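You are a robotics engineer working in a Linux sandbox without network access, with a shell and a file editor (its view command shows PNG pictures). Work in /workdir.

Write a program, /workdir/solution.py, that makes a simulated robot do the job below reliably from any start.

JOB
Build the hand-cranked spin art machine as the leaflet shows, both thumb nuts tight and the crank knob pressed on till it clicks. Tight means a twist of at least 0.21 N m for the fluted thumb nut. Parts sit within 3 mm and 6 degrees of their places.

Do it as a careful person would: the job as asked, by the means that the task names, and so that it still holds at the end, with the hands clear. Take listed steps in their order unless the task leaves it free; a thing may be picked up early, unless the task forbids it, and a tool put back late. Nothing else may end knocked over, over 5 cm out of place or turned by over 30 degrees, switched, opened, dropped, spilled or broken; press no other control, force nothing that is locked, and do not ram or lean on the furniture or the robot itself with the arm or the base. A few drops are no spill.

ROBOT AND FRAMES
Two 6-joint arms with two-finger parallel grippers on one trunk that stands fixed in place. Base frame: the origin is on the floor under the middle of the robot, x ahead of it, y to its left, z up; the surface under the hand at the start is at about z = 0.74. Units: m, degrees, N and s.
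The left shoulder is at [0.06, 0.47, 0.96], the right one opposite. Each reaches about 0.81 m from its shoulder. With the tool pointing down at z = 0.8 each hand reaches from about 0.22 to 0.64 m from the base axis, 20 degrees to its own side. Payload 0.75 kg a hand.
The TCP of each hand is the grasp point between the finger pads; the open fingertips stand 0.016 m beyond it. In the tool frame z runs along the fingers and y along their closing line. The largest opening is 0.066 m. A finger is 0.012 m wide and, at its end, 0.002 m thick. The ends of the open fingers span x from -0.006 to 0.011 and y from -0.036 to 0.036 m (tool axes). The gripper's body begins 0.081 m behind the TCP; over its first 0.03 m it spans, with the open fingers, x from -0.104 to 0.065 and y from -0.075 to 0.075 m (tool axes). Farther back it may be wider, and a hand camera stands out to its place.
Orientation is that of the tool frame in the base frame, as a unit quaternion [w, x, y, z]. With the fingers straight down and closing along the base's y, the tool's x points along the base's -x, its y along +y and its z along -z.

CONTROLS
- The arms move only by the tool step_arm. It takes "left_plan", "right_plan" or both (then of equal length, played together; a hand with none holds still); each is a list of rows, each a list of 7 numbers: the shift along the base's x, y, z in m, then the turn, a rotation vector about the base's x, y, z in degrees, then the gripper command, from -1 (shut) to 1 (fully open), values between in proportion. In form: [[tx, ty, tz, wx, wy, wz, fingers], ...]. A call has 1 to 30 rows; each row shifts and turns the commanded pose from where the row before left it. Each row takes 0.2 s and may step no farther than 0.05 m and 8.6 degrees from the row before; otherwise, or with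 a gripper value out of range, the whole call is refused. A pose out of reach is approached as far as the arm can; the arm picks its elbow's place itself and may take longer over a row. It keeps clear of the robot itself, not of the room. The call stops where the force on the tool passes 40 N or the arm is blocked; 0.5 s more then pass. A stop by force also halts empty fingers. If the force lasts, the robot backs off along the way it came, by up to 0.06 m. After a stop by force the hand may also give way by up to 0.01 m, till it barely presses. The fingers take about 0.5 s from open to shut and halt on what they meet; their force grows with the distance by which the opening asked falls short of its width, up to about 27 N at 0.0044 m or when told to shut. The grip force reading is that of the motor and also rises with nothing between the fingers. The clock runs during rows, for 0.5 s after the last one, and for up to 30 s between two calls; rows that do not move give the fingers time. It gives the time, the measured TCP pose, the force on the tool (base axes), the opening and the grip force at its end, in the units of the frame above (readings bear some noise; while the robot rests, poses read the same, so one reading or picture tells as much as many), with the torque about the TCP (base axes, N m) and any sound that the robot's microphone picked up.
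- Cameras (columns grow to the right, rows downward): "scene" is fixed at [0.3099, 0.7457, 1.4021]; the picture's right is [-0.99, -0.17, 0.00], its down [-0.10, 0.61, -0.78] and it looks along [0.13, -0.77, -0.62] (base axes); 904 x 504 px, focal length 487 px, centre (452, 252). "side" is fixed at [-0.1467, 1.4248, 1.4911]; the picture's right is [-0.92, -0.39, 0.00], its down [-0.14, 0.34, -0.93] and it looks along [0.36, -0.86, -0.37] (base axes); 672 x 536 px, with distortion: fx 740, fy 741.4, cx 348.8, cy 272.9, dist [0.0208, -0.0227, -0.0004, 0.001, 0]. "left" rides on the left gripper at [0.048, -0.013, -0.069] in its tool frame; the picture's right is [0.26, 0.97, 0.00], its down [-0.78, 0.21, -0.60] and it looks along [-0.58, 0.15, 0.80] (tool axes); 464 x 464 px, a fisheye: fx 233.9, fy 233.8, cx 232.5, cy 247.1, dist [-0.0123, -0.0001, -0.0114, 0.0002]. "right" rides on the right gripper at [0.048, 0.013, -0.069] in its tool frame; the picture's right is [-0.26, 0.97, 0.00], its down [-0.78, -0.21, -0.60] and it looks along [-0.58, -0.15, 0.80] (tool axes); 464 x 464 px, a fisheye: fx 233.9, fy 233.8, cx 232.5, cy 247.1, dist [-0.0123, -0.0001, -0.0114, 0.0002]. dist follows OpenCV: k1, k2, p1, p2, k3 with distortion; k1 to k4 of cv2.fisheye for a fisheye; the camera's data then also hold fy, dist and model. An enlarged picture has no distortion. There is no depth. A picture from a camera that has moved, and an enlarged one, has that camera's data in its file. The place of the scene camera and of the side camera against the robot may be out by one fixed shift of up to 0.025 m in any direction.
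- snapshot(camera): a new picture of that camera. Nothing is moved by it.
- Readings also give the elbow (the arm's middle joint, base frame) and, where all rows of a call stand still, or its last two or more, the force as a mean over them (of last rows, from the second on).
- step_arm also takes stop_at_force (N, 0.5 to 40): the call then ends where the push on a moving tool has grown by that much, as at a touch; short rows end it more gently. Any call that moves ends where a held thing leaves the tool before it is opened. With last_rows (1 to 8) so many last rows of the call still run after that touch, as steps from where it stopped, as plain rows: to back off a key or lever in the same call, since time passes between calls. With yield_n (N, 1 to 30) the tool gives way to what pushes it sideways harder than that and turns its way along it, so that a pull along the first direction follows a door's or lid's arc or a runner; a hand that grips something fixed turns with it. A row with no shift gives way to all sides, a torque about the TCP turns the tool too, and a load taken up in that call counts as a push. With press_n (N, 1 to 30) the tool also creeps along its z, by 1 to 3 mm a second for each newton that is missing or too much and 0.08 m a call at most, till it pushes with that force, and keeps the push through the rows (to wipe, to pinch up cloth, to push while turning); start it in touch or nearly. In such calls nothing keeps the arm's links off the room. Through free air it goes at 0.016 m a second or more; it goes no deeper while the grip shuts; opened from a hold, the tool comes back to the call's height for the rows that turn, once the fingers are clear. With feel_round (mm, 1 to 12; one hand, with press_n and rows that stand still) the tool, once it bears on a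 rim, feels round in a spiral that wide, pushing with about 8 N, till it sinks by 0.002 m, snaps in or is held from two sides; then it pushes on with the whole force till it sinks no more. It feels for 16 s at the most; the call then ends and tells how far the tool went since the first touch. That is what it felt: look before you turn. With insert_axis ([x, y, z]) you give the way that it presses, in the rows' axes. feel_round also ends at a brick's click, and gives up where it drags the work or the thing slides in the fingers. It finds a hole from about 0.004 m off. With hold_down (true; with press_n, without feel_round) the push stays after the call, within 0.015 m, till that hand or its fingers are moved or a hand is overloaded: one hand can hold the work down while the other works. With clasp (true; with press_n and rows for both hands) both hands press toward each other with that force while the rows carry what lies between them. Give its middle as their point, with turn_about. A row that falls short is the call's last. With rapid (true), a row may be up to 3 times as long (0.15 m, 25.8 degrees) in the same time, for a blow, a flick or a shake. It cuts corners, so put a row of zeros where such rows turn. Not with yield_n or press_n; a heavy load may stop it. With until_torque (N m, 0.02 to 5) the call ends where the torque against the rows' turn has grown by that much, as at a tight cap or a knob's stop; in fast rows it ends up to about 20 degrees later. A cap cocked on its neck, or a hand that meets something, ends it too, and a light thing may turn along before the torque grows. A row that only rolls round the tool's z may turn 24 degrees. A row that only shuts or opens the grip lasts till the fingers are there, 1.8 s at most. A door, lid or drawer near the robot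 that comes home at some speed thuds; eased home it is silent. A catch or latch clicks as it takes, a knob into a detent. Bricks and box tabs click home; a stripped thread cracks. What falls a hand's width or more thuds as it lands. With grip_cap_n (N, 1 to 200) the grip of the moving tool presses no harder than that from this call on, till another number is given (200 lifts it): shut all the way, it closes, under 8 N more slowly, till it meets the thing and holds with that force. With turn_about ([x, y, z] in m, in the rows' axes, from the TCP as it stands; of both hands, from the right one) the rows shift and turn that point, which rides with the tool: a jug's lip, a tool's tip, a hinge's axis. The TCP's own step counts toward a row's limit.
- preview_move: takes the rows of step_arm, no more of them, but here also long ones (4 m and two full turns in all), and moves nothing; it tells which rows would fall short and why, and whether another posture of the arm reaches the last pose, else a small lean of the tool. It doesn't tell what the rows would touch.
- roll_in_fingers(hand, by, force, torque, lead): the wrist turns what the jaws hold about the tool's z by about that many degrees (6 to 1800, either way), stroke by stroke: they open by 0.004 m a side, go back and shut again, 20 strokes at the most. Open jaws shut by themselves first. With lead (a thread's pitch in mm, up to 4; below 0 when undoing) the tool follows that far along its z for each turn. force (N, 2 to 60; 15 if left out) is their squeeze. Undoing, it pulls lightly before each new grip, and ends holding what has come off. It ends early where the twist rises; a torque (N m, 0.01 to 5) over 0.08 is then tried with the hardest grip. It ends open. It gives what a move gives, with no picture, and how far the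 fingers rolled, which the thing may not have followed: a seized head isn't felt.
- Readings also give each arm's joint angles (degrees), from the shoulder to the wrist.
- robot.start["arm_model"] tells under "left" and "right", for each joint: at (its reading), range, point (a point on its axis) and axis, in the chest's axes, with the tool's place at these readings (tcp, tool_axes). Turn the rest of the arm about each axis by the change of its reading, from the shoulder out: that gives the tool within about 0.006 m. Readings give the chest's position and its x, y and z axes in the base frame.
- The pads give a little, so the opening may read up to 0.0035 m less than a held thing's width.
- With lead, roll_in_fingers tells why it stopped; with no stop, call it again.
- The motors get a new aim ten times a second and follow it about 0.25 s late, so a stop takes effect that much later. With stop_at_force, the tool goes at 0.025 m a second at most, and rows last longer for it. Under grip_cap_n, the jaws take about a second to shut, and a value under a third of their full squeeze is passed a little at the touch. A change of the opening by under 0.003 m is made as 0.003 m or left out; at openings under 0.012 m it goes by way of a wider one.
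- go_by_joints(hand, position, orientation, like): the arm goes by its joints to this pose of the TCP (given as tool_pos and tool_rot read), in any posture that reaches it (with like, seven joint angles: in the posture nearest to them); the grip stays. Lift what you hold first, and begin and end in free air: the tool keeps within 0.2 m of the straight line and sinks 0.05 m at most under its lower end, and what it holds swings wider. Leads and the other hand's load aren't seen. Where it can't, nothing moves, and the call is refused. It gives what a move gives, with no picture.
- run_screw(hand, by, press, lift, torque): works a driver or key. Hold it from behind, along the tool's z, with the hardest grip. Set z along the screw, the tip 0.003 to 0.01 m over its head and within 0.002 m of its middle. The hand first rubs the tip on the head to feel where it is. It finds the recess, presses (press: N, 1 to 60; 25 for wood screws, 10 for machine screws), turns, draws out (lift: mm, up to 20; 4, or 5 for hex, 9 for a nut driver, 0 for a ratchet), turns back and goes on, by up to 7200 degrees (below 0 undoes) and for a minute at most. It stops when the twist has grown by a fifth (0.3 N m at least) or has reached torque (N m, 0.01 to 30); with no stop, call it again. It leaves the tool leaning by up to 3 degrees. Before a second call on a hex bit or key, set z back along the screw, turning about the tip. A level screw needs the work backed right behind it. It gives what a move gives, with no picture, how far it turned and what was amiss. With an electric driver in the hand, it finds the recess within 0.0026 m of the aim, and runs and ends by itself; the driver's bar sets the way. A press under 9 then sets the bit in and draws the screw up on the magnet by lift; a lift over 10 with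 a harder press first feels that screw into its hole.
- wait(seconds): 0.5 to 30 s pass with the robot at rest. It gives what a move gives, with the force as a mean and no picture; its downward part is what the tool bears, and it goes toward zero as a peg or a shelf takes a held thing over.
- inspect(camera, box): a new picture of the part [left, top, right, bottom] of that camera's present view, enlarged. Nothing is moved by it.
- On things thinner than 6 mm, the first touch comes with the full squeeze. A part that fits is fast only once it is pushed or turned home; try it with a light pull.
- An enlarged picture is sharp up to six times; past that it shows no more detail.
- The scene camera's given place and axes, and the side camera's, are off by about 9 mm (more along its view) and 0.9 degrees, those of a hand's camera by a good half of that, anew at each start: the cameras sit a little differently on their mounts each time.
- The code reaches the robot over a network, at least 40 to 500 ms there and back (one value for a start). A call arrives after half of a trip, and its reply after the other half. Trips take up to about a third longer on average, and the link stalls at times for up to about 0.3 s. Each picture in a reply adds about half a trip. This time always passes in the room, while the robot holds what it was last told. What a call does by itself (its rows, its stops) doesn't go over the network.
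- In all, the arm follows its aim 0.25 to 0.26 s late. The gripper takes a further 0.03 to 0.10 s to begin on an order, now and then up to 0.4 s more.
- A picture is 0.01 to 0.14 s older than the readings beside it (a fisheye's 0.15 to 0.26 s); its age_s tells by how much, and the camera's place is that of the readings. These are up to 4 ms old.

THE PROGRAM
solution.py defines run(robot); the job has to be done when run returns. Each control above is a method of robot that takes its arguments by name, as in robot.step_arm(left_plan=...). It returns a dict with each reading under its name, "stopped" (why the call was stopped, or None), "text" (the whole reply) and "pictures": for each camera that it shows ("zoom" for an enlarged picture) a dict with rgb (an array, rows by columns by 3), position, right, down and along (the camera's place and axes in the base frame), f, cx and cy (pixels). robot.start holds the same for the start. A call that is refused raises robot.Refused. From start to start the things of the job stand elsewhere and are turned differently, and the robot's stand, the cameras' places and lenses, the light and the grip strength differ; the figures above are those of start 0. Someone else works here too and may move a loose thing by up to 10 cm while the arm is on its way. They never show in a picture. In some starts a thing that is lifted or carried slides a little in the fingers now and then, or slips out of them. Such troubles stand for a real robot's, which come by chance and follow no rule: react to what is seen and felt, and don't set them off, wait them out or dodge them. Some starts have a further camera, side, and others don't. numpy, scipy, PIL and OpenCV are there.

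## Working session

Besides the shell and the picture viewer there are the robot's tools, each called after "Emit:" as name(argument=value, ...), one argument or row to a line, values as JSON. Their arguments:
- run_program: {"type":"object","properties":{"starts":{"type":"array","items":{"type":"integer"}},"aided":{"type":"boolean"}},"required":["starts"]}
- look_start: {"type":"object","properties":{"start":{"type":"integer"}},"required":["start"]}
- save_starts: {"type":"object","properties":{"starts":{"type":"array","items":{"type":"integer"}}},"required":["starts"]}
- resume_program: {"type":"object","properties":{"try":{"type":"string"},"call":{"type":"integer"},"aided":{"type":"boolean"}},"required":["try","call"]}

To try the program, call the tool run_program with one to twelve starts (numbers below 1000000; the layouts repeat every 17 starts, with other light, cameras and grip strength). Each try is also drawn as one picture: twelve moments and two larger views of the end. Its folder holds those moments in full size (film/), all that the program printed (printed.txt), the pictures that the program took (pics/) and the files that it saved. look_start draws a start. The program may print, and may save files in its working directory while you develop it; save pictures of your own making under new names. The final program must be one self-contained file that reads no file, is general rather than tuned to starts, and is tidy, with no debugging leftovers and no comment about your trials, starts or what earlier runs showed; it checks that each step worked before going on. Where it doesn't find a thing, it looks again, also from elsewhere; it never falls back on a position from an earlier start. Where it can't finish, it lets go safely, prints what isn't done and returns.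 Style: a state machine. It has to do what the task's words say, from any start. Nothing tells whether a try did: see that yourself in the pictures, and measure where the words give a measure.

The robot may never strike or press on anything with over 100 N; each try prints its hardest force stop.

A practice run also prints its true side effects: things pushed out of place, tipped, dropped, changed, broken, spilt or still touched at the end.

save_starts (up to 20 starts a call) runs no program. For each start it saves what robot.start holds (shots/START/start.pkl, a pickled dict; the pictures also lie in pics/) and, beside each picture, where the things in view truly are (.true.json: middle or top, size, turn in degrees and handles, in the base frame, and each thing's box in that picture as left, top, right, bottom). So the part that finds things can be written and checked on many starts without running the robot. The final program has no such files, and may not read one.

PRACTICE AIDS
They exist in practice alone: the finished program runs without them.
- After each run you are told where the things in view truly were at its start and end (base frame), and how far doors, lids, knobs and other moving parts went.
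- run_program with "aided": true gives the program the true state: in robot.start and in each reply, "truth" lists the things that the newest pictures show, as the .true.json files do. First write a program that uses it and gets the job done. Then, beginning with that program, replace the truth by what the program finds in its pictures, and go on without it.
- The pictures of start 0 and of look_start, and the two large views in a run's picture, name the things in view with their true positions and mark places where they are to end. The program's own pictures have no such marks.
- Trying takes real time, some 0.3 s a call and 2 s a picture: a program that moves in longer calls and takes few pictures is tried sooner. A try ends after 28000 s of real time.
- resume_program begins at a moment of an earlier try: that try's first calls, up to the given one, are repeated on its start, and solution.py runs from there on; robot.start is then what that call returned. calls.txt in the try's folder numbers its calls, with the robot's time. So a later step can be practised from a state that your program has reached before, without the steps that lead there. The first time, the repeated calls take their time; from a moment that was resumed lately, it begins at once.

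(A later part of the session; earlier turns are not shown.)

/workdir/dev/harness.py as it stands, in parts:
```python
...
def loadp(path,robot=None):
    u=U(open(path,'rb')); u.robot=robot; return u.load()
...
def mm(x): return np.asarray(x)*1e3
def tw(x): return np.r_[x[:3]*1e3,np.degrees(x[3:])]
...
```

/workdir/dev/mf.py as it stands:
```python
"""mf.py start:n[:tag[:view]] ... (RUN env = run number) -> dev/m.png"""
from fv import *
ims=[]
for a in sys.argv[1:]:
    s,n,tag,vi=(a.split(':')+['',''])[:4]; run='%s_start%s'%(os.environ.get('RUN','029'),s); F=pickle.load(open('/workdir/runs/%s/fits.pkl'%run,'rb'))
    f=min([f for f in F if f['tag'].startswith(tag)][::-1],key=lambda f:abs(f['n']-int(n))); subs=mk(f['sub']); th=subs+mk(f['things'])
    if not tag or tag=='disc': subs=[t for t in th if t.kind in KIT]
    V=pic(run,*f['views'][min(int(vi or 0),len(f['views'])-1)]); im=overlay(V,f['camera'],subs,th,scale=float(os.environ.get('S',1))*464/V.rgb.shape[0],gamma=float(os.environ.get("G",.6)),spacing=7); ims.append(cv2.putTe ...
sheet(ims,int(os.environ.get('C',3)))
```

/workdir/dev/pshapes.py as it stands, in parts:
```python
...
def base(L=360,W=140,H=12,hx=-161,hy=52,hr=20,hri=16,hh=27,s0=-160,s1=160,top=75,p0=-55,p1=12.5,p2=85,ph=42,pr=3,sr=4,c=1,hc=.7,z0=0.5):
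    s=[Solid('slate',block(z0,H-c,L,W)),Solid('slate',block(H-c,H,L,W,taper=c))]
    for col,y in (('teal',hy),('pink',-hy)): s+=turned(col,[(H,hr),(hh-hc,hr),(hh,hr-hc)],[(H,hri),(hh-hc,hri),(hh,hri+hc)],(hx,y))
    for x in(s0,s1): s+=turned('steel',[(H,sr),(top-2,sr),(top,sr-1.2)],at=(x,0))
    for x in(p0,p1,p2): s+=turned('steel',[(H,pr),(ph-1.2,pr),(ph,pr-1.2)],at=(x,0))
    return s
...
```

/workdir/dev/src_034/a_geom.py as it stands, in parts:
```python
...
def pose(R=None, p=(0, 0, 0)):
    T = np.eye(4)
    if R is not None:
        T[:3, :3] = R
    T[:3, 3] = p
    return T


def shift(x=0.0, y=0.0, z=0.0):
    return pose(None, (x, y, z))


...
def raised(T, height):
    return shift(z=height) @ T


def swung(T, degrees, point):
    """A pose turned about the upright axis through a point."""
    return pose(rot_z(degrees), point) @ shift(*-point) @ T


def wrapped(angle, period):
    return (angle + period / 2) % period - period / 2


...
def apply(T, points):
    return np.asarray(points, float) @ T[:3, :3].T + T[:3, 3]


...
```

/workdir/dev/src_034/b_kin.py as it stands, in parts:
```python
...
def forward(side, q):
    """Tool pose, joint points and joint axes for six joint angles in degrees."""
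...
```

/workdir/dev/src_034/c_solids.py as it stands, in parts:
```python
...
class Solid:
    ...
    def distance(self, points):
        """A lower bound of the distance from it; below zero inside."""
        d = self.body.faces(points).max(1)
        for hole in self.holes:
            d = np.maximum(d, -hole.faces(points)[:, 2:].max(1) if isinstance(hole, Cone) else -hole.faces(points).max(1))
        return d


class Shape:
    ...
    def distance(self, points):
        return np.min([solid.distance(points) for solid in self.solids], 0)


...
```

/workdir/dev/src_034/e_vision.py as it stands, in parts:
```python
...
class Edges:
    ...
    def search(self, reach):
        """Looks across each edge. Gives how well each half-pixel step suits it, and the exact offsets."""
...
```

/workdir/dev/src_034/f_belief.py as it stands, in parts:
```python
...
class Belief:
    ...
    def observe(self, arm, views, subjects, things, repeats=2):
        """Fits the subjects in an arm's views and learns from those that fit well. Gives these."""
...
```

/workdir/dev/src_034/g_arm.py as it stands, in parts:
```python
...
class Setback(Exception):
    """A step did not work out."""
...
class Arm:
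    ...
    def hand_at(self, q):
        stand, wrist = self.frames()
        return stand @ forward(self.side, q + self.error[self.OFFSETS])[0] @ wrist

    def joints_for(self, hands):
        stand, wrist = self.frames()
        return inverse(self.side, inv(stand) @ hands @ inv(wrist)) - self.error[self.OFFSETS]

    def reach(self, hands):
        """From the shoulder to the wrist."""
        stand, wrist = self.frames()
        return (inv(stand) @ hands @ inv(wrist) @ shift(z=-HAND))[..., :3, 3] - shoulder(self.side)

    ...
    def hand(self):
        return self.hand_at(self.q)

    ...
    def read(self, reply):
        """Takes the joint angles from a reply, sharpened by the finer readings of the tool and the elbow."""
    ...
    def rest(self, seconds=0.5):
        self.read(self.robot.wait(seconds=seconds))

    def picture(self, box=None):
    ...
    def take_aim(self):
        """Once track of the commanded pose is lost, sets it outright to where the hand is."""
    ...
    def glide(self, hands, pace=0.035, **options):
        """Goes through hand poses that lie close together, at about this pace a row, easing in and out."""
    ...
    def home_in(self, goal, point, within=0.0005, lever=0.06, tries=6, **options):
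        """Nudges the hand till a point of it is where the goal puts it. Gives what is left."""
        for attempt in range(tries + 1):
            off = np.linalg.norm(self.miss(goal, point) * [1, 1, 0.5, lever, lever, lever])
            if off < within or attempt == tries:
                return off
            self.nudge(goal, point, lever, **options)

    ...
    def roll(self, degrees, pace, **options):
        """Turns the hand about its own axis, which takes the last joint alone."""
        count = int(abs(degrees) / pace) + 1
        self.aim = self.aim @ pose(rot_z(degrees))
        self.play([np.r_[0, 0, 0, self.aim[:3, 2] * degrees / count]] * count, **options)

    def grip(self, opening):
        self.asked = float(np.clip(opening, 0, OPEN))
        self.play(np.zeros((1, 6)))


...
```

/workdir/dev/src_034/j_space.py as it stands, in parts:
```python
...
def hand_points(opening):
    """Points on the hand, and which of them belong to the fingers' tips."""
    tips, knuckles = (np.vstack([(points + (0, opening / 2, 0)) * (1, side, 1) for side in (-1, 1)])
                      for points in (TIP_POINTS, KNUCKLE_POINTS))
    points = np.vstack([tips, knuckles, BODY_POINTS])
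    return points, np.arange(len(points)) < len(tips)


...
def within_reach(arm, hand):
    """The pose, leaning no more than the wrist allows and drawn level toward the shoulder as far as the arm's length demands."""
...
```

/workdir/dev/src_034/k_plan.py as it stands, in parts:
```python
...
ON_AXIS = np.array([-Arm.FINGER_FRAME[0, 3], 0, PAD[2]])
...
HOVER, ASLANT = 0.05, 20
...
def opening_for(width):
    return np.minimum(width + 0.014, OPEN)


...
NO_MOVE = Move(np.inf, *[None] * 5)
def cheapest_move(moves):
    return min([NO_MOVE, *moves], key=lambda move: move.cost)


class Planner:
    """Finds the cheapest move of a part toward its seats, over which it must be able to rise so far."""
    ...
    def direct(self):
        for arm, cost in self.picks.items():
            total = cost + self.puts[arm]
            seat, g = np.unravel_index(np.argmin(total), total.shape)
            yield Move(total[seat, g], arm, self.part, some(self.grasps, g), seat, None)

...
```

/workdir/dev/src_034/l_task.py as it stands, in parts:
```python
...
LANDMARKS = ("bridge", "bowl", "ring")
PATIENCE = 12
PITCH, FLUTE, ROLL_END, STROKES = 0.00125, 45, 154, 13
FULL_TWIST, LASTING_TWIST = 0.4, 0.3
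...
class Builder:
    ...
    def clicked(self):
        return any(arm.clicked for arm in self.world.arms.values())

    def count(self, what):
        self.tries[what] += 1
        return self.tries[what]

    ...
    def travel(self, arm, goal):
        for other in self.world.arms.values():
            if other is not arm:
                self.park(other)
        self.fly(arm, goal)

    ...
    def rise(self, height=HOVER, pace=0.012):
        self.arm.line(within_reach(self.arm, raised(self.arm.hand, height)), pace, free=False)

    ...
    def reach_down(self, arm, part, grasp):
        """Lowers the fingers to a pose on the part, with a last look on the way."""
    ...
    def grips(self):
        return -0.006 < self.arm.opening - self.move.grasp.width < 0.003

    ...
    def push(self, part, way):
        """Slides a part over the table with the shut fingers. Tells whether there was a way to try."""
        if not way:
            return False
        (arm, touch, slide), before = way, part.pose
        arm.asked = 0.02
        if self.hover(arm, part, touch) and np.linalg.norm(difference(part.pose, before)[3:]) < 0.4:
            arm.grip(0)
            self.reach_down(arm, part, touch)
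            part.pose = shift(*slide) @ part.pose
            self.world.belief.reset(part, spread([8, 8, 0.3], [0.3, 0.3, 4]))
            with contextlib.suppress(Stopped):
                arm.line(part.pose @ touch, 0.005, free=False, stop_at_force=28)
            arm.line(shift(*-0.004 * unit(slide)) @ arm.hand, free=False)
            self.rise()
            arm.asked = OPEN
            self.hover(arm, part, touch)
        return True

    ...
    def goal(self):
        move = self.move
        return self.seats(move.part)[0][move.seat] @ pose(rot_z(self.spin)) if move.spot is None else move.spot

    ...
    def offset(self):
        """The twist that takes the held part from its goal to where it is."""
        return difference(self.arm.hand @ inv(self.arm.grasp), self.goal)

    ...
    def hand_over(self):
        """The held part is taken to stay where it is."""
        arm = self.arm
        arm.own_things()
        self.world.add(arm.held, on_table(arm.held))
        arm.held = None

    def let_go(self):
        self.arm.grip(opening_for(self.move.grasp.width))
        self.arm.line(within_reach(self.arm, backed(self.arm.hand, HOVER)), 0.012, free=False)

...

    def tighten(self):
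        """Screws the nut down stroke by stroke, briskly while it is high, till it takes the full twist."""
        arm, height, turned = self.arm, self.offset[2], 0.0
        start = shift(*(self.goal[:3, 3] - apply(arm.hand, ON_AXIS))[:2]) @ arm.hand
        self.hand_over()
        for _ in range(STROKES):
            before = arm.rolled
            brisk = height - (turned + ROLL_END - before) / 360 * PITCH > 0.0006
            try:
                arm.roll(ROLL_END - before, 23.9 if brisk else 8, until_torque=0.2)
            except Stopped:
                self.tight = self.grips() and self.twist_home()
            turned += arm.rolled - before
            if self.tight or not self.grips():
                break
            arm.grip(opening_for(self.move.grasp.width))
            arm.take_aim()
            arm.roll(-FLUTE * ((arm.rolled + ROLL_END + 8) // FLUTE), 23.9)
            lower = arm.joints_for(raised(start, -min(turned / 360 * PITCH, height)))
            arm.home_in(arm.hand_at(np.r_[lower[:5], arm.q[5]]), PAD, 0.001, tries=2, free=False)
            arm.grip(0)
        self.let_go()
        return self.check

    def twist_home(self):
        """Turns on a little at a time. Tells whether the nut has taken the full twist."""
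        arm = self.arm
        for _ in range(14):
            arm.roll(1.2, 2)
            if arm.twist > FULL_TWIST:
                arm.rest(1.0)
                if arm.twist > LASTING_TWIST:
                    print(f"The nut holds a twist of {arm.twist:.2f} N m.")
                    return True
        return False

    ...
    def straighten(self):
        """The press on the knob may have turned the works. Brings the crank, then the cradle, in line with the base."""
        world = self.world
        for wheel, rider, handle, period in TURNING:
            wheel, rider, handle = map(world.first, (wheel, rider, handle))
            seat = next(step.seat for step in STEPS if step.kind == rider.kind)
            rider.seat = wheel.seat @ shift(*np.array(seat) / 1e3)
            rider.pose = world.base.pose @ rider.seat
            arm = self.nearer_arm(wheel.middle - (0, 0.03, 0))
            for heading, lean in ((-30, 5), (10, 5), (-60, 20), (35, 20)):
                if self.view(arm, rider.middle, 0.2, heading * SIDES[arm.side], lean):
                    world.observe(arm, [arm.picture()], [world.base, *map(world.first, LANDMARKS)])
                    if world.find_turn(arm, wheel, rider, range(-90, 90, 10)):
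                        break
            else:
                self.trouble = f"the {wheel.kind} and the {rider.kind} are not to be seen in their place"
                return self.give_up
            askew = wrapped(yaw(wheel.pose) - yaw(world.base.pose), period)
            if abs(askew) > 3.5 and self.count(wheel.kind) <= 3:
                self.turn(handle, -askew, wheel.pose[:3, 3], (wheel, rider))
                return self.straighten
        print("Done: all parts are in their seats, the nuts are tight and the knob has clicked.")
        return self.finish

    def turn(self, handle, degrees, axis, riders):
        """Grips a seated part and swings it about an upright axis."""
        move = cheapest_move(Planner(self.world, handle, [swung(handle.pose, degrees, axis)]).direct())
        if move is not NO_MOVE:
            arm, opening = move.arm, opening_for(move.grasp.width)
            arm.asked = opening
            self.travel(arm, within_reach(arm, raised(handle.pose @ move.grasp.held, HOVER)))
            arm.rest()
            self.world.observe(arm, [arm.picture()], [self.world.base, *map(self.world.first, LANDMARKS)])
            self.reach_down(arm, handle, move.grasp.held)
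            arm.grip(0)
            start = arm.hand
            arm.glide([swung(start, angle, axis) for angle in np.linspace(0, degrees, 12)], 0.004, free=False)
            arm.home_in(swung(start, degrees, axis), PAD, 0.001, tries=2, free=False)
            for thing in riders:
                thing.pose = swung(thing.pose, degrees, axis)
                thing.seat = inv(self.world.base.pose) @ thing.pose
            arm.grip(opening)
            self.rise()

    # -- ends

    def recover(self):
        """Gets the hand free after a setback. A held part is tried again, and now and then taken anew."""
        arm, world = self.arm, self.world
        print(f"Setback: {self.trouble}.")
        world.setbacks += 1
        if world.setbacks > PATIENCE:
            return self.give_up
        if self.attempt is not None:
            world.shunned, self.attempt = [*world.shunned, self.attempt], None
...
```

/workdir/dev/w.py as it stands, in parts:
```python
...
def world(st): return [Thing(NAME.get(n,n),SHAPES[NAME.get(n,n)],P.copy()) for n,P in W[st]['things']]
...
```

```bash
cd /workdir; python3 - <<'EOF'
p='src/l_task.py'; s=open(p).read()
old=s[s.index("            askew = wrapped(yaw(wheel.pose) - yaw(world.base.pose), period)"):s.index("    # -- ends")]
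new='''            askew = wrapped(yaw(wheel.pose) - yaw(world.base.pose), period)
            if abs(askew) > (3.5 if self.tries[wheel.kind] < 3 else 5):
                self.trouble = f"the {wheel.kind} does not come in line"
                if self.count(wheel.kind) > PATIENCE:
                    return self.give_up
                self.turn(handle, -askew, wheel, rider)
                return self.straighten
        print("Done: all parts are in their seats, the nuts are tight and the knob has clicked.")
        return self.finish

    def turn(self, handle, whole, wheel, rider):
        """Grips a seated part and swings it about the wheel's axis by the whole angle, or as far as there is room."""
        axis = wheel.pose[:3, 3]
        for degrees in whole / np.array([1, 2, 4]):
            planner = Planner(self.world, handle, [swung(handle.pose, degrees, axis)], ignored=rider)
            move = cheapest_move(planner.direct())
            if move is not NO_MOVE:
                break
        else:
            raise Setback(f"the {handle.kind} can't be turned")
        arm, opening = move.arm, opening_for(move.grasp.width)
        arm.asked = opening
        self.travel(arm, within_reach(arm, raised(handle.pose @ move.grasp.held, HOVER)))
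        arm.rest()
        self.world.observe(arm, [arm.picture()], [self.world.base, *map(self.world.first, LANDMARKS)])
        self.reach_down(arm, handle, move.grasp.held)
        arm.grip(0)
        start = arm.hand
        arm.glide([swung(start, angle, axis) for angle in np.linspace(0, degrees, 12)], 0.004, free=False)
        arm.home_in(swung(start, degrees, axis), PAD, 0.001, tries=2, free=False)
        for thing in (wheel, rider):
            thing.pose = swung(thing.pose, degrees, axis)
            thing.seat = inv(self.world.base.pose) @ thing.pose
        arm.grip(opening)
        self.rise()

'''
s=s.replace(old,new); open(p,'w').write(s)
EOF
W=190 python3 dev/lg.py 034_start115 590 812 | grep -v "home \|  aim" | cut -c1-190 | head -130
```

```text
590 hold True 90 moved(tool) [-0.1 0 0. 0 -0.1 -0.1] open 29.2
590 obs r d [-0.1 0.3 -0.3 0 0 0 ] base:83 bridge:84
591 sink to 18.0 [1.3 -0.5 19.6 0 -0.2 0.1]
592 sink to 14.0 [0.7 0.6 15. 0.5 -0.3 0.1]
600 feed to 7.0 True (0.8 1.0|12.5)(-0.4 0.0|10.9)(0.5 -0.1|10.2)(0.1 -0.1|9.2)(-0.7 0.1|7.6) [0.7 -0.3 0.1] F [-3.3 -3.1 2.8]
600 TIGHTEN 9 nut
601 roll 150 -> 153.4 twist 0.15 open 27.1 [2. -1.6 15.2]
607 ! step_arm | stopped in row 9 (right hand): the torque grew by the amount asked; the commanded pose is now the measured one [([0.431, -0.1611, 0.8225], [-1.7, -0.5, 2.7])]
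608 roll 1 -> 9.9 twist 0.03 open 26.0 [-6.4 -1.4 11.3]
609 roll 1 -> 10.8 twist 0.15 open 26.2 [-6.6 -1.4 11.3]
610 roll 1 -> 11.5 twist 0.11 open 26.0 [-6.7 -1.1 11.4]
611 roll 1 -> 13.0 twist 0.16 open 26.2 [-6.7 -0.7 11.3]
612 roll 1 -> 14.0 twist 0.23 open 26.2 [-6.8 -0.6 11.3]
613 roll 1 -> 14.9 twist 0.22 open 26.0 [-7. -0.5 11.3]
614 roll 1 -> 15.8 twist 0.31 open 26.2 [-7.3 -0.1 11.1]
615 roll 1 -> 16.7 twist 0.34 open 26.0 [-7.5 0 11. ]
616 roll 1 -> 17.7 twist 0.36 open 26.0 [-7.6 0.3 11. ]
617 roll 1 -> 18.9 twist 0.36 open 26.0 [-7.7 0.5 11. ]
618 roll 1 -> 19.7 twist 0.46 open 26.0 [-7.9 0.4 11. ]
619 twisted True 0.30
621 CHECK 9 nut
624 obs r d [0.1 -0.2 0.2 0 0.1 0.1] base:86 bridge:65
624 alone nut 74 [0.2 -0.2 5.5 0.8 -0.3 -0.5]
625 aim right
629 obs r d [-0.4 -0.6 -0.3 -0.1 0 0. ] base:74 bridge:78
629 alone nut 96 [-0.5 -0.3 7.1 -0.3 1.1 -3.4]
633 obs r d [-0.4 0.1 0 0 0.1 0 ] base:91 bridge:67
633 alone nut 91 [-0.6 -0.1 6.7 0.9 1.2 -3.6]
633 SETBACK the nut is not in its seat
633 RECOVER 9 nut
635 CHOOSE 9 nut
635 plan 0.3 right nut [436.5 -159.9] lean 1 seat cpu 0.2
635 APPROACH 9 nut
638 obs r d [0.3 0.3 0.2 0 0 0 ] base:95
638 obs r d [-0.1 0.1 0.3 0 0.1 0 ] cradle:89 nut:99
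639 obs r d [0 0 -0.1 0 0 0 ] nut:86
639 plan 0.1 right nut [435.7 -160. ] lean 1 seat cpu 0.2
639 TAKE 9 nut
643 obs r d [0.2 -0.1 0.1 0 0 0. ] nut:95
649 TIGHTEN 9 nut
650 roll 112 -> 152.8 twist 0.03 open 27.6 [2.8 0.8 16. ]
652 CHECK 9 nut
655 obs r d [0.6 -0.1 0 0.1 -0.2 -0.1] base:90 bridge:65
655 alone nut 83 [-0.2 -0.5 7.3 -0.1 -1.3 -9.8]
659 obs r d [-0.4 -0.1 -0.1 0 0 0.1] base:74 bridge:77
659 alone nut 95 [-0.7 0 6.7 -0.1 1.6 -10.4]
663 obs r d [-0.2 0.2 0.2 0 0 0.1] base:90 bridge:69
663 alone nut 90 [-0.6 0.2 6.3 1.4 1.2 -9.5]
663 SETBACK the nut is not in its seat
663 RECOVER 9 nut
665 CHOOSE 9 nut
665 plan 0.5 right nut [436. -159.7] lean 2 seat cpu 0.2
665 APPROACH 9 nut
668 obs r d [0.3 0.2 0.1 0 0 0 ] base:78
668 obs r d [-0.1 0.2 0.2 -0.1 0 0. ] cradle:82 knob:96 nut:81 nut:99
669 obs r d [0 0 0 0 0 0.] nut:85
669 plan 0.1 right nut [435.4 -160.7] lean 2 seat cpu 0.2
669 TAKE 9 nut
673 obs r d [0. -0.1 0.1 0 0 0 ] nut:92
676 TIGHTEN 9 nut
677 roll 150 -> 153.1 twist 0.10 open 29.2 [2. -2.3 14.6]
679 CHECK 9 nut
682 obs r d [0.3 -0.2 0.3 0 0 0 ] base:86 bridge:65
682 alone nut 72 [-1.3 -0.8 4.3 0.3 0.4 21.6]
682 alone nut 53 [-0.7 -0.2 -0.4 0.8 0.1 -1. ]
686 obs r d [-0.4 -0.1 -0.1 0 0 0. ] base:76 bridge:77
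686 alone nut 83 [0.7 0.6 4.6 -0.1 -0.2 20. ]
690 obs r d [-0.3 0.1 0 0 0 0. ] base:90 bridge:72
690 alone nut 69 [0.4 0.4 5. 1.8 -0.2 16.1]
690 alone nut 84 [0.1 0.1 -0.6 1.2 0.3 -14.9]
690 SETBACK the nut is not in its seat
690 RECOVER 9 nut
692 CHOOSE 9 nut
692 plan 0.6 right nut [436.9 -159.8] lean 1 seat cpu 0.3
692 APPROACH 9 nut
695 obs r d [0. 0.2 0 0.1 0 0 ] base:92
695 obs r d [0 -0.2 0.3 0 0.1 0 ] cradle:91 ~knob:0 nut:93 nut:98
696 obs r d [0 0 0 0. 0 -0.] nut:78
696 plan 0.2 right nut [436.3 -159.8] lean 1 seat cpu 0.2
696 TAKE 9 nut
701 obs r d [-0.1 -0.1 -0.1 0 0 0 ] nut:83
704 TIGHTEN 9 nut
705 roll 187 -> 153.1 twist 0.02 open 29.7 [2.8 -2.8 13. ]
707 CHECK 9 nut
710 obs r d [0. 0.1 0.2 0 0 0 ] base:84 bridge:66
710 alone nut 74 [-0.9 -0.9 4.1 -0.7 0.4 13.7]
714 obs r d [-0.4 -0.2 -0.2 0 0 0. ] base:77 bridge:74
714 alone nut 91 [-0.3 0.1 4.9 0.2 1.4 17.5]
718 obs r d [-0.5 0.3 0.1 0 0 0. ] base:91 bridge:72
718 alone nut 90 [-0.3 -0.3 4.8 0.3 1.3 16.9]
718 SETBACK the nut is not in its seat
718 RECOVER 9 nut
720 CHOOSE 9 nut
720 plan 0.5 right nut [436.7 -160. ] lean 1 seat cpu 0.2
720 APPROACH 9 nut
723 obs r d [0. 0.1 0.2 0.1 0 0 ] base:85
723 obs r d [0. -0.1 0.1 0 0. 0 ] cradle:94 knob:91 ~nut:0 nut:86
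724 obs r d [0. 0 0 0 0 0.] nut:78
724 plan 0.2 right nut [436.4 -160.3] lean 1 seat cpu 0.2
724 TAKE 9 nut
728 obs r d [0. 0 0 0 0. 0.] nut:87
732 TIGHTEN 9 nut
733 ! step_arm | stopped in row 9 (right hand): the torque grew by the amount asked; the commanded pose is now the measured one [([0.4352, -0.1597, 0.8219], [3.7, 3.3, 1.4])]
734 roll 1 -> 112.4 twist -0.16 open 28.8 [3.4 0.5 11.3]
735 roll 1 -> 112.3 twist 0.03 open 28.8 [3.5 0.5 11.3]
736 roll 1 -> 112.6 twist 0.23 open 28.8 [3.4 0.6 11.3]
737 roll 1 -> 113.4 twist 0.26 open 28.8 [3.5 0.5 11.3]
738 roll 1 -> 114.3 twist 0.33 open 28.8 [3.5 0.4 11.3]
739 roll 1 -> 116.0 twist 0.23 open 28.3 [3.4 0.3 11.3]
740 roll 1 -> 116.8 twist 0.27 open 28.3 [3.3 0.2 11.3]
741 roll 1 -> 117.2 twist 0.41 open 28.8 [3.2 0.2 11.3]
742 twisted True 0.35
744 CHECK 9 nut
747 obs r d [0.2 0.3 0.1 0 0 0. ] base:90 bridge:77
747 alone nut 75 [-0.5 -0.5 3.5 0.4 -0.1 9.7]
748 aim right
752 obs r d [-0.4 -0.1 -0.4 0 0 0. ] base:74 bridge:75
752 alone nut 92 [-0.4 0.2 4.8 0.1 1.2 13.2]
756 obs r d [-0.3 0.1 0.2 0 0. 0 ] base:90 bridge:73
756 alone nut 91 [-0.5 0.2 4.6 0.8 1.2 13. ]
756 SETBACK the nut is not in its seat
756 RECOVER 9 nut
758 CHOOSE 9 nut
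758 plan 0.8 right nut [436.7 -160.5] lean 1 seat cpu 0.2
758 APPROACH 9 nut
761 obs r d [0.1 -0.1 -0.1 0 0 0 ] base:89
761 obs r d [0.3 0.2 0.1 -0.1 0 0. ] cradle:95 nut:77 teal bottle:92 nut:98
762 obs r d [0 0 -0.1 0 0 0 ] nut:89
762 plan 0.4 right nut [437. -160.4] lean 1 seat cpu 0.2
762 TAKE 9 nut
```

```bash
cd /workdir; W=150 python3 dev/lg.py 034_start115 570 607 | grep -v "obs\|feed\|sink" | cut -c1-150 | tail -14;  W=150 python3 dev/lg.py 034_start115 762 900 "roll|home|twisted|alone|TIGHTEN|CHOOSE" | grep -v "roll 1 " | cut -c1-110 | head -50; python3 - <<'EOF'
import glob,re,numpy as np
for f in sorted(glob.glob('/workdir/runs/03[24]_*/log.txt')):
    out=[];cur=None
    for l in open(f):
        if 'TIGHTEN' in l: cur=[];out.append(cur)
        m=re.search(r'roll (\d+) -> \S+ twist (\S+) open (\S+) \[([^\]]*)\]',l)
        if m and int(m[1])>5: cur.append([float(m[2]),float(m[3]),*map(float,m[4].split())])
    print(f.split('/')[-2][9:],*['n%d ecc %.1f/%.1f open %.0f tw %.2f |'%(len(c),np.median(np.hypot(*np.array(c)[:,2:4].T)),np.hypot(*np.array(c)[:,2:4].T).max(),np.array(c)[:,1].min(),np.array(c)[:,0].max()) for c in out if len(c)>1])
EOF
```

```text
573 doubted canvas [420.1 -390. ]
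574 plan 0.1 right nut [320. -360.] lean 0 seat cpu 0.5
574 TAKE 9 nut
580 home 1.0 in 1 [0.6 -0.8 -0.2 0.1 0.3 -0.1]
586 hold True 90 moved(tool) [1. -2.7 0.2 -5.4 2.1 -4.5] open 29.2
586 CARRY 9 nut
587 INSERT 9 nut
590 hold True 90 moved(tool) [-0.1 0 0. 0 -0.1 -0.1] open 29.2
595 home 0.4 in 3 [0.1 0.2 -0.3 0.4 -0.1 0.1]
600 TIGHTEN 9 nut
601 roll 150 -> 153.4 twist 0.15 open 27.1 [2. -1.6 15.2]
605 home 1.4 in 2 [1.1 0.1 -1.5 0 -0.4 0 ]
607 ! step_arm | stopped in row 9 (right hand): the torque grew by the amount asked; the commanded pose is now the measured one [([0.431, -0.1611, 0.8
768 home 0.8 in 1 [-0.1 -0.7 -0.2 -0.4 -0.4 0 ]
770 TIGHTEN 9 nut
771 roll 38 -> 153.2 twist -0.00 open 29.4 [0.7 -2.3 14.5]
776 alone nut 79 [-1.1 -0.3 4.7 0.3 0.6 20.8]
780 alone nut 92 [-0.8 -0.2 4.9 -0.6 1. 19.7]
784 alone nut 87 [-0.2 -0.4 3.9 -0.5 0.6 18.6]
786 CHOOSE 9 nut
796 home 0.2 in 1 [0.1 -0.1 -0.3 0 0.2 0.1]
798 TIGHTEN 9 nut
799 roll 284 -> 153.3 twist 0.06 open 29.2 [2.4 -0.8 12.7]
804 alone nut 56 [-0.5 -0.6 3.1 -0.8 -0.3 2.7]
804 alone nut 54 [-0.1 -0.3 -2.4 -0.3 -1.1 1.3]
808 alone nut 68 [0.6 0.4 2.1 -0.6 -0.3 6.3]
808 alone nut 64 [0.4 -0.1 -2.8 -0.6 -0.9 -4.1]
808 CHOOSE 10 nut
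824 home 1.0 in 2 [-0.2 0.5 -1.7 0.2 -0.3 -0.2]
837 home 0.7 in 2 [0.4 0.4 0.4 0.3 -0.2 0.2]
848 TIGHTEN 10 nut
849 roll 146 -> 153.3 twist 0.04 open 27.8 [-1.1 -0.1 20.2]
853 home 1.2 in 2 [-0.4 -1. 0.7 0.1 0.1 0.1]
855 roll 315 -> 153.1 twist 0.00 open 27.6 [-0.1 -0.3 21.2]
859 home 1.0 in 2 [-0.8 -0.4 -0.4 -0.3 -0.3 -0.2]
861 roll 315 -> 153.1 twist -0.01 open 27.8 [-0.6 -0.1 19.7]
865 home 1.3 in 2 [-0.4 -0.3 1.3 -0.6 -0.5 0.4]
867 roll 315 -> 153.9 twist 0.08 open 27.8 [-0.2 -0.1 18.5]
871 roll 315 -> 153.3 twist 0.09 open 27.8 [-0.8 -0.1 17.8]
875 home 1.9 in 2 [0.9 -0.9 1.4 -0.7 -0.9 -0.2]
877 roll 314 -> 153.6 twist -0.02 open 27.8 [0.6 -0.3 16.3]
881 roll 315 -> 153.6 twist -0.01 open 27.8 [-0.6 -0.1 15.7]
885 home 1.3 in 2 [0.6 -0.2 0.9 -0.6 -0.8 -0.2]
895 twisted True 0.35
900 alone nut 78 [-0.2 0.3 -0.2 0.7 0.6 6.2]
900 CHOOSE 11 teal bottle
80 n7 ecc 1.1/1.8 open 28 tw 0.11 | n7 ecc 0.5/1.2 open 28 tw 0.11 |
81 n7 ecc 1.4/2.2 open 28 tw 0.10 | n7 ecc 5.6/6.0 open 28 tw 0.10 |
82 n7 ecc 0.6/1.2 open 28 tw 0.12 | n7 ecc 2.0/5.1 open 28 tw 0.07 |
83 n7 ecc 0.7/4.1 open 28 tw 0.08 | n7 ecc 0.6/3.1 open 28 tw 0.10 |
84 n7 ecc 1.4/2.0 open 28 tw 0.14 | n7 ecc 1.9/2.7 open 28 tw 0.03 |
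85 n7 ecc 0.8/1.4 open 28 tw 0.10 | n7 ecc 1.1/2.2 open 28 tw 0.06 |
86 n7 ecc 0.5/1.1 open 28 tw 0.12 | n7 ecc 1.0/1.6 open 28 tw 0.07 |
87 n7 ecc 1.6/3.3 open 28 tw 0.07 | n7 ecc 0.9/1.9 open 28 tw 0.11 |
88 n7 ecc 1.1/1.5 open 28 tw 0.04 | n7 ecc 0.4/4.1 open 29 tw 0.06 |
89 n7 ecc 0.5/2.8 open 28 tw 0.12 | n7 ecc 2.1/5.1 open 28 tw 0.09 |
90 n7 ecc 3.2/3.6 open 28 tw 0.08 | n7 ecc 1.4/2.1 open 28 tw 0.08 |
91 n7 ecc 3.3/4.0 open 28 tw 0.10 | n7 ecc 1.7/2.1 open 28 tw 0.06 |
104 n7 ecc 3.1/4.1 open 28 tw 0.19 | n7 ecc 5.5/9.9 open 28 tw 0.14 |
105 n7 ecc 3.9/4.7 open 28 tw 0.08 | n7 ecc 2.5/2.8 open 28 tw 0.06 |
106 n7 ecc 1.6/2.7 open 28 tw 0.13 | n7 ecc 1.8/5.5 open 28 tw 0.08 |
107 n7 ecc 1.3/2.6 open 28 tw 0.09 | n7 ecc 1.3/7.3 open 28 tw 0.03 |
108 n7 ecc 0.7/1.8 open 28 tw 0.08 | n7 ecc 0.8/1.1 open 28 tw 0.05 |
109 n7 ecc 2.4/2.6 open 28 tw 0.10 | n7 ecc 0.9/1.1 open 28 tw 0.12 |
110 n7 ecc 2.2/2.8 open 28 tw 0.12 | n7 ecc 2.4/3.5 open 28 tw 0.06 |
111 n7 ecc 1.6/2.5 open 28 tw 0.10 | n7 ecc 3.3/4.3 open 28 tw 0.13 |
112 n7 ecc 2.5/3.7 open 28 tw 0.12 | n7 ecc 0.4/0.8 open 28 tw 0.10 |
113 n7 ecc 0.5/2.3 open 28 tw 0.12 | n7 ecc 0.8/1.3 open 28 tw 0.12 |
114 n7 ecc 2.8/6.3 open 28 tw 0.08 | n7 ecc 2.5/3.4 open 28 tw 0.12 |
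115 n7 ecc 0.6/1.1 open 28 tw 0.09 |
```

```bash
cd /workdir; for s in 032_start81 034_start104 034_start105 034_start107; do echo $s; grep -E "TIGHTEN|roll [0-9]{2,3} |twisted|  home |plan .* nut" runs/$s/log.txt | awk '/TIGHTEN/{on=1; print last} /plan/{last=$0; on=0} on' | sed -E 's/^([0-9]+) [0-9]+s +/\1 /; s/ +/ /g; s/roll [0-9]+ -> [0-9.]+ /R /; s/home ([0-9.]+) in [0-9] \[ ?([^ ]+ [^ ]+ [^ ]+).*/h[\2]/; s/twist /t/; s/open /o/; s/^[0-9]+ (R|h)/\1/' | tr '\n' ' ' | sed 's/\([0-9]* plan\)/\n\1/g' | cut -c1-900; echo; done
```

```text
032_start81

696 plan 0.1 right nut [ 318.4 -362.2] lean 0 seat cpu 0.6 720 TIGHTEN 9 nut R t0.07 o28.3 [ 0.6 0.2 16.2] h[-0.9 0.1 -1.3] R t0.01 o28.0 [-0.1 -1.5 14.3] h[-1.5 0. -0.4] R t0.10 o27.7 [-0.7 -2.1 13.8] R t-0.00 o27.7 [-0.4 -1.2 13.7] h[-0.3 0.4 -1.1] R t0.09 o27.7 [-0.2 -1. 10.9] h[-0.9 0.4 -0.8] R t0.08 o28.0 [-0.4 -1.3 10.3] h[-1.6 0.2 -0.2] R t0.10 o28.0 [-0.8 -1.8 9.8] h[-1.9 -0.9 -1.9] 768 twisted True 0.39 
779 plan 0.2 left nut [282.1 -55.5] lean 0 seat cpu 0.3 807 TIGHTEN 10 nut R t-0.03 o28.0 [-3.9 -4. 19.1] h[0.8 -0.2 -0.6] R t0.10 o28.0 [-3.1 -4. 18.8] h[-0.5 -1.3 0.7] R t0.00 o28.0 [-3.2 -4.2 19. ] h[-0.5 0.5 -1.] R t0.03 o28.0 [-4.2 -4. 15.9] h[-0. -0.6 -1.] R t0.02 o28.0 [-4.5 -4. 15.6] h[-0.6 0.3 0.5] R t0.02 o28.0 [-4. -3.9 14.5] h[0.2 -1. -0.2] R t0.08 o28.0 [-2.7 -3.9 13.7] h[0.5 0. 0.4] 860 twisted True 0.44 h[0.2 -0. 0.5] h[0.5 -0.1 1.6] h[-0.7 1.8 -1.8] h[0.7 -0.1 0.] h[-0.1 -0.1 0.4] h[-0.3 -0.9 0.2] h[-0. 0.7 -0.3] h[-1. 0.1 -0.5] h[0.7 0.1 0.9] h[0.3 0.2 1.1] h[0.5 0.1 -0.1] h[-2.7 -0. -2.7] h[-0.6 -0.1 0.1] h[0.9 -0.3 -1.] h[0.4 0.3 -2.5] h[-0.2 -0.7 0.4] h[-0.5 -0.9 -1.2] 

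034_start104

521 plan 0.0 right nut [ 317.4 -601.9] lean 0 seat cpu 0.5 547 TIGHTEN 9 nut R t0.19 o27.5 [-1.4 -3.9 16.5] h[-1.1 0.1 -1.6] R t0.10 o27.5 [-2.7 -1.6 16. ] h[0.5 1.2 1.5] R t0.05 o27.5 [-2.7 1. 16.2] h[-1.3 1.2 1.5] R t0.12 o27.5 [-3.4 1. 15.2] h[-0.3 0.9 -0.7] R t0.09 o27.7 [-2.9 2.1 11.3] R t0.07 o27.7 [-2. 2. 10.9] h[-1.2 0.5 -0.6] R t0.07 o27.7 [-2.2 0.8 9.8] h[-0.4 0.5 -0.1] 593 twisted True 0.37 
631 plan 0.3 left nut [244.2 104.9] lean 0 seat cpu 0.2 652 TIGHTEN 10 nut R t0.11 o27.5 [ 2.1 3. 16.4] h[-0.3 0.4 -1.5] R t0.08 o27.5 [ 2.4 2.7 15.4] h[0.8 0.9 1.6] R t0.12 o27.7 [ 5.2 1.8 16.8] h[0.3 0.4 -0.9] R t0.11 o28.1 [ 3.6 2.8 13.7] h[-0.1 0.3 -0.3] R t0.14 o27.5 [ 5.1 2.3 12.7] h[0.6 0.1 0.3] R t0.08 o27.5 [ 9.6 2.3 11. ] h[1.2 0.6 -0.4] 701 twisted False 0.15 h[0.3 -0.3 1.] R t0.03 o27.7 [ 7.9 3.2 11.5] h[0.6 -0.4 0.8] 727 twisted False 0.20 h[0.3 -0.1 1.3] 740 twisted True 0.36 h[0.2 0.7 -2.9] h[-0.8 -0.8 -0.3] h[-1.4 1.9 -2.2] h[0.8 0.3 -0.7] h[-0.2 0.5 1.1] h[-0.3 2. -2.9] h[0.4 1. -0.7] h[-0.3 -0. 0.3] h[0.1 -0. 3.] h[-1.6 1.7 -1.7] h[0.9 -0.8 -0.9] h[-0.5 0.1 -1.7] h[1.3 0.9 0.9] h[-0.1 -0.4 0.] h[2.8 0.5 0.2] h[0.3 0.4 -1.6] h[0.5 -0.1 -0.5] h[1.3 0.6 1.9] h[-0.2 -0.2 0.6] h[-0.3 -0.5 -0.2] h[-0. -0.2 -0.6] h[-0.1 -0.7 0.3] h[1. -0.5 4.2] h[-1.5 -1.1 -3.4] h[-0.5 -0.2 -0

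034_start105

541 plan 0.1 right nut [ 473.3 -462.5] lean 0 seat cpu 0.5 563 TIGHTEN 9 nut R t-0.02 o27.7 [ 0.4 0.8 15.3] h[-0.5 0.3 -0.3] R t-0.01 o27.7 [ 0.1 0.2 13.8] h[-0.9 0.1 -2.3] R t0.08 o27.7 [-2.2 -0.4 11.2] h[-0. 0.5 1.8] R t0.08 o27.7 [-3.4 2.3 14.3] h[-0.8 -0.6 0.7] R t0.06 o27.7 [-3.8 2.7 11.3] h[-0.7 -0.3 2.7] R t-0.02 o27.7 [-2.7 3.6 12. ] h[-1. 0. 2.4] R t0.05 o27.7 [-2.7 2.8 10.8] h[-0.8 -0.1 3.6] 612 twisted True 0.34 
653 plan 0.0 left nut [341.9 -23. ] lean 0 seat cpu 0.2 673 TIGHTEN 10 nut R t0.04 o29.4 [-1.2 -1.1 16.2] h[-0.1 0. 1.4] R t-0.01 o29.0 [-2.5 -0.9 16.7] h[1.1 0.2 1.2] R t0.05 o28.7 [-2.3 -0.9 14.8] h[-0.4 0.4 1.8] R t0.03 o28.4 [-2.7 -0.7 14.3] h[-0.1 0.2 1.6] R t0.01 o27.7 [-2.5 -0.9 12.6] h[-0.4 -0.1 0.9] R t0.00 o27.7 [-2. -0.9 11.2] R t0.06 o27.7 [-1.8 -1.1 10.1] h[0.6 -0.3 1.1] 721 twisted True 0.38 h[-0.2 0.1 0.5] h[0.5 0.1 -0.4] h[-1.4 1.6 -1.5] h[-1.3 1.8 -0.5] h[-0.1 0.6 -0.4] h[0.1 0.2 0.5] h[-1.1 0.1 -0.2] h[0.1 0.1 0.9] h[-0.6 1.4 -3.] h[-0.5 0.7 0.1] h[-2.7 0.5 -1.4] h[-0.5 0.1 0.2] h[0.4 1.1 -2.] 

034_start107

504 plan 0.0 right nut [ 323.2 -104.7] lean 0 seat cpu 0.5 534 TIGHTEN 9 nut R t0.08 o27.7 [-1.3 -2.2 17.4] h[-0.1 -0.6 -0.6] R t0.04 o27.7 [-0.8 -0.9 16.9] h[-0.5 -0.4 -0.] R t-0.00 o27.7 [-1.1 -1.4 15.9] R t0.09 o27.7 [-1. -1.1 14.2] h[1.2 0. -0.3] R t-0.00 o27.7 [-1. 0. 13.3] h[0.1 1.1 0.6] R t0.07 o27.7 [-0.8 0.4 12.8] R t0.03 o27.7 [-1.3 -0.2 11.4] 577 twisted True 0.37 
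588 plan 0.0 left nut [307. -47.4] lean 0 seat cpu 0.3 621 TIGHTEN 10 nut R t-0.04 o27.7 [-1.5 -0.3 17.1] h[-1.9 0.2 -2.4] R t0.03 o27.7 [-7.3 0.4 14.5] h[-0.5 -0.7 1.2] R t-0.01 o27.7 [ 0.2 0.3 16.4] h[-1. 0.1 -1.4] R t-0.02 o27.7 [-2.6 0.6 13.3] h[-1.1 -0.2 -1.3] R t0.01 o27.7 [-1. 0.5 12.4] h[-1.4 -0.5 1.7] R t0.03 o27.7 [-1.2 0.5 14.3] h[-0.5 -0.9 -0.3] R t-0.05 o27.7 [-0.6 0.6 11. ] h[-0.4 -0.3 -1.2] 670 twisted True 0.30 h[0.8 0.1 -1.4] h[-2.1 0.6 -3.8] h[0.7 -0.2 -1.1] h[-0.2 0.1 -1.1] h[-0.8 0.5 0.2] h[0.2 -1.5 -2.] h[-0.1 0.4 -1.1] h[0.8 -0.2 -0.1] h[-0.7 0.7 -0.8] h[0.8 0.4 -0.7] h[1.2 -0.7 1.3] h[0.2 -0.1 -0.3] h[-0.1 -0.1 -0.3] h[-1.9 0.1 -0.1] h[0.2 -0.3 0.2] h[-1.1 0.5 -1.3] h[-0.4 -1.6 -2.7] h[0.3 -0.5 0.3] h[0.5 0.5 0.9] 
```

```bash
cd /workdir; python3 - <<'EOF'
p='src/l_task.py'; s=open(p).read()
old=s[s.index("    def tighten(self):"):s.index("    def twist_home(self):")]
new='''    def tighten(self):
        """Screws the nut down stroke by stroke, briskly while it is high. A grip off its middle can bind,
        so the nut counts as tight only once it takes the full twist in two grips running."""
        arm, height, turned, twists, self.tight = self.arm, self.offset[2], 0.0, 0, False
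        start = shift(*(self.goal[:3, 3] - apply(arm.hand, ON_AXIS))[:2]) @ arm.hand
        self.hand_over()
        for _ in range(STROKES):
            before = arm.rolled
            brisk = height - (turned + ROLL_END - before) / 360 * PITCH > 0.0006
            resists = twists or self.stroke(23.9 if brisk else 8)
            twists = twists + 1 if resists and self.grips() and self.twist_home() else 0
            turned += arm.rolled - before
            if twists == 2:
                self.tight = True
                print(f"The nut holds a twist of {arm.twist:.2f} N m.")
            if self.tight or not self.grips():
                break
            arm.grip(opening_for(self.move.grasp.width))
            arm.take_aim()
            arm.roll(-FLUTE * ((arm.rolled + ROLL_END + 8) // FLUTE), 23.9)
            lower = arm.joints_for(raised(start, -min(turned / 360 * PITCH, height)))
            arm.home_in(arm.hand_at(np.r_[lower[:5], arm.q[5]]), PAD, 0.001, tries=2, free=False)
            arm.grip(0)
        self.let_go()
        return self.check

    def stroke(self, pace):
        """Turns the hand as far as the wrist goes. Tells whether the twist rose before that."""
        try:
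            self.arm.roll(ROLL_END - self.arm.rolled, pace, until_torque=0.2)
        except Stopped:
            return True
        return False

'''
s=s.replace(old,new)
s=s.replace('''                    print(f"The nut holds a twist of {arm.twist:.2f} N m.")
                    return True''','''                    return True''')
s=s.replace("PITCH, FLUTE, ROLL_END, STROKES = 0.00125, 45, 154, 13","PITCH, FLUTE, ROLL_END, STROKES = 0.00125, 45, 154, 18")
open(p,'w').write(s)
EOF
python3 - <<'EOF'
import glob,re,numpy as np
Z=[];N=[]
for f in sorted(glob.glob('/workdir/runs/03[024]_*/log.txt')):
    L=open(f).read().split('\n')
    for i,l in enumerate(L):
        if 'twisted True' in l:
            n=0
            while 'roll 1 ' in L[i-1-n]: n+=1
            N.append(n)
            m=next((re.search(r'alone nut (\d+) \[([^\]]*)\]',x) for x in L[i:i+8] if 'alone nut' in x),None)
            if m: Z.append(float(m[2].split()[2]))
print(np.sort(Z)); print(np.bincount(N))
EOF
W=200 python3 dev/lg.py 034_start104 156 200 | cut -c1-200 | head -40
```

```text
[-2.3 -1.6 -1.2 -1.2 -1.1 -1.1 -1.  -0.9 -0.9 -0.8 -0.8 -0.8 -0.8 -0.8
 -0.7 -0.7 -0.6 -0.6 -0.5 -0.5 -0.5 -0.5 -0.5 -0.4 -0.3 -0.3 -0.3 -0.3
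 -0.3 -0.3 -0.3 -0.3 -0.2 -0.2 -0.2 -0.1 -0.1 -0.1 -0.   0.   0.  -0.
 -0.  -0.  -0.   0.1  0.2  0.2  0.2  0.2  0.3  0.4  0.5  0.5  0.6  0.6
  0.7  0.8  0.8  0.9  0.9  1.   1.   1.   1.1  1.4  1.6  1.7  1.9  2.1
  2.1  3.5  5.5]
[ 0  0  0  2 11 20 14  7  7  7  2  2  1]
156 obs r d [0 0.1 0.4 0 -0.1 0 ] base:88
156 alone bush 82 [0.2 -0.5 -1.2 0 -0.2 0 ]
156 CHOOSE 2 bush
156 plan 3.4 left bush [206.8 185.1] lean 14 seat cpu 0.2
156 APPROACH 2 bush
160 obs l d [1.3 2.8 0.6 0.3 0 0 ] knob:99 bush:89 pillar:99
161 obs l d [-0.1 0 -0.3 0 0 0 ] bush:85
161 plan 2.9 left bush [206.3 184.6] lean 14 seat cpu 0.2
161 TAKE 2 bush
162 home 1.7 in 1 [-1.3 1.1 0.4 0 -0.1 0 ]
166 obs l d [0.1 0.1 -0.3 0 0 0. ] bush:93
170 home 1.0 in 3 [-0.3 0.9 0.7 -0.1 0.1 0.8]
172 home 2.4 in 1 [-0.1 0.6 4.6 0.2 0 0.9]
173 ! step_arm | stops so far: 1, the hardest at 41 N | stopped in row 1 (left hand): the force on the tool passed its limit at 41 N (the readings are from after the stop); the commanded pose is now t
173 SETBACK stopped in row 1 (left hand): the force on the tool passed its limit at 41 N (the readings are from after the stop); the commanded pose is now the measured one
173 RECOVER 2 bush
175 CHOOSE 2 bush
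175 plan 4.2 left bush [206.3 184.6] lean 28 seat cpu 1.0
175 APPROACH 2 bush
176 aim left
180 obs l d [0. 0 0. 0 0. 0.] ~base:0
180 obs l d [1.6 -0.9 0.1 -0.1 0.1 -0.1] knob:100 bowl:92 bush:100 pillar:96 ~crank arm:0 ~ring:0
181 obs l d [0 0.1 -0.5 0 0 0 ] bush:94
181 plan 3.8 left bush [206.3 184.4] lean 28 seat cpu 0.8
181 TAKE 2 bush
185 obs l d [-0.1 0 -0.1 0 0 0 ] bush:93
188 home 3.0 in 1 [0.4 -0.3 5.8 0.1 0.3 1. ]
193 hold True 84 moved(tool) [-1.9 3.3 5.7 -0.5 0.7 -1.3] open 18.3
193 CARRY 2 bush
194 INSERT 2 bush
197 hold True 84 moved(tool) [0 0 0 0 0 -0.] open 18.3
197 obs l d [-0.5 -0.1 -0.5 0 0.2 0 ] base:95
198 sink to 37.0 [-0.2 -1.2 38.2 -0.4 0.1 -0.1]
```

```bash
cd /workdir/dev; cat > q17.py <<'EOF'
from harness import *
import harness
harness.log=lambda *a:None; harness.snap=lambda *a:None
for a in sys.argv[1:]:
    r,n=a.split(':')
    B,name=loadp('/workdir/runs/%s/ck/%s.pkl'%(r,n)); W=B.world; m=B.move; hand=m.part.pose@m.grasp.taken
    pts,tips=hand_points(opening_for(m.grasp.width)); P_=apply(hand,pts); q=m.arm.joints_for(hand)
    print(a,name,'tool x',hand[:3,0]*10,'z',hand[:3,2]*10,'q',q,'reach',np.linalg.norm(m.arm.reach(hand))*1e3,'err',m.arm.error[:6],tw(m.arm.error[6:12]))
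    for t in W.things:
        d=t.shape.distance(apply(inv(t.pose),P_)); k=np.argmin(d)
        if d[k]<.02: print('  ',t.kind,'%.1f'%(d[k]*1e3),'tool',mm(pts[k]),'world',mm(P_[k]))
    print('   joints',mm(forward(m.arm.side,q)[1][[2,4]]))
EOF
python3 q17.py 034_start104:161 034_start104:181; RUN=034 S=1.2 C=2 python3 mf.py 104:166:obs:0 104:185:obs:0; grep "^173 " ../runs/034_start104/log.txt | head -1 | cut -c190-420; grep -h "TAKE 2 bush" -A6 ../runs/03[02]_start{53,87}/log.txt | grep home
```

```text
034_start104:161 take tool x [ 9.7  0.  -2.4] z [-2.4 -0.  -9.7] q [  55.8   26.3  122.1   21.2   39.2 -142.1] reach 345.11717129786234 err [ 0.4  0.1 -0.3 -2.7  1.8  3.3] [-0.1 -0.4  3.8  0.1 -0.  -0. ]
   deck 14.4 tool [-30.  -23.4 -54. ] world [192.4 208.1 818. ]
   bush 3.3 tool [-3.7 16.9 16. ] world [201.  167.7 743.8]
   pillar 19.6 tool [  9.5 -22.9  -3.6] world [218.6 207.5 759.6]
   joints [[ 164.7  316.  1202.6]
 [ 253.3  185.9  947.2]]
034_start104:181 take tool x [-8.8  0.   4.7] z [-4.7 -0.  -8.8] q [ 48.6  32.7 114.6  27.9  52.7  26.9] reach 377.4771406699803 err [ 0.4  0.1 -0.5 -2.7  2.   3.3] [-0.1 -0.2  2.4  0.1 -0.  -0. ]
   deck 11.7 tool [ 60.6 -17.3 -65.6] world [189.7 167.1 844. ]
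   bowl 12.1 tool [-27.  76. -67.] world [267.8 260.4 804.2]
   bush 3.0 tool [ -0.4 -16.9  16. ] world [205.4 167.4 743.4]
   pillar 9.2 tool [-26.9  22.8 -47. ] world [258.3 207.1 786.6]
   joints [[ 200.5  310.8 1180.1]
 [ 307.5  189.5  927.5]]
nded pose is now the measured one [([0.2053, 0.1755, 0.7591], [1.8, -1.6, -0.3])]
174 325s   home 1.0 in 2 [ 0.5 -0.4 -1.4 -0.5  0.5  0.2]
177 292s   home 0.8 in 1 [-0.6 -0.2 -1.  -0.   0.1  0.1]
```

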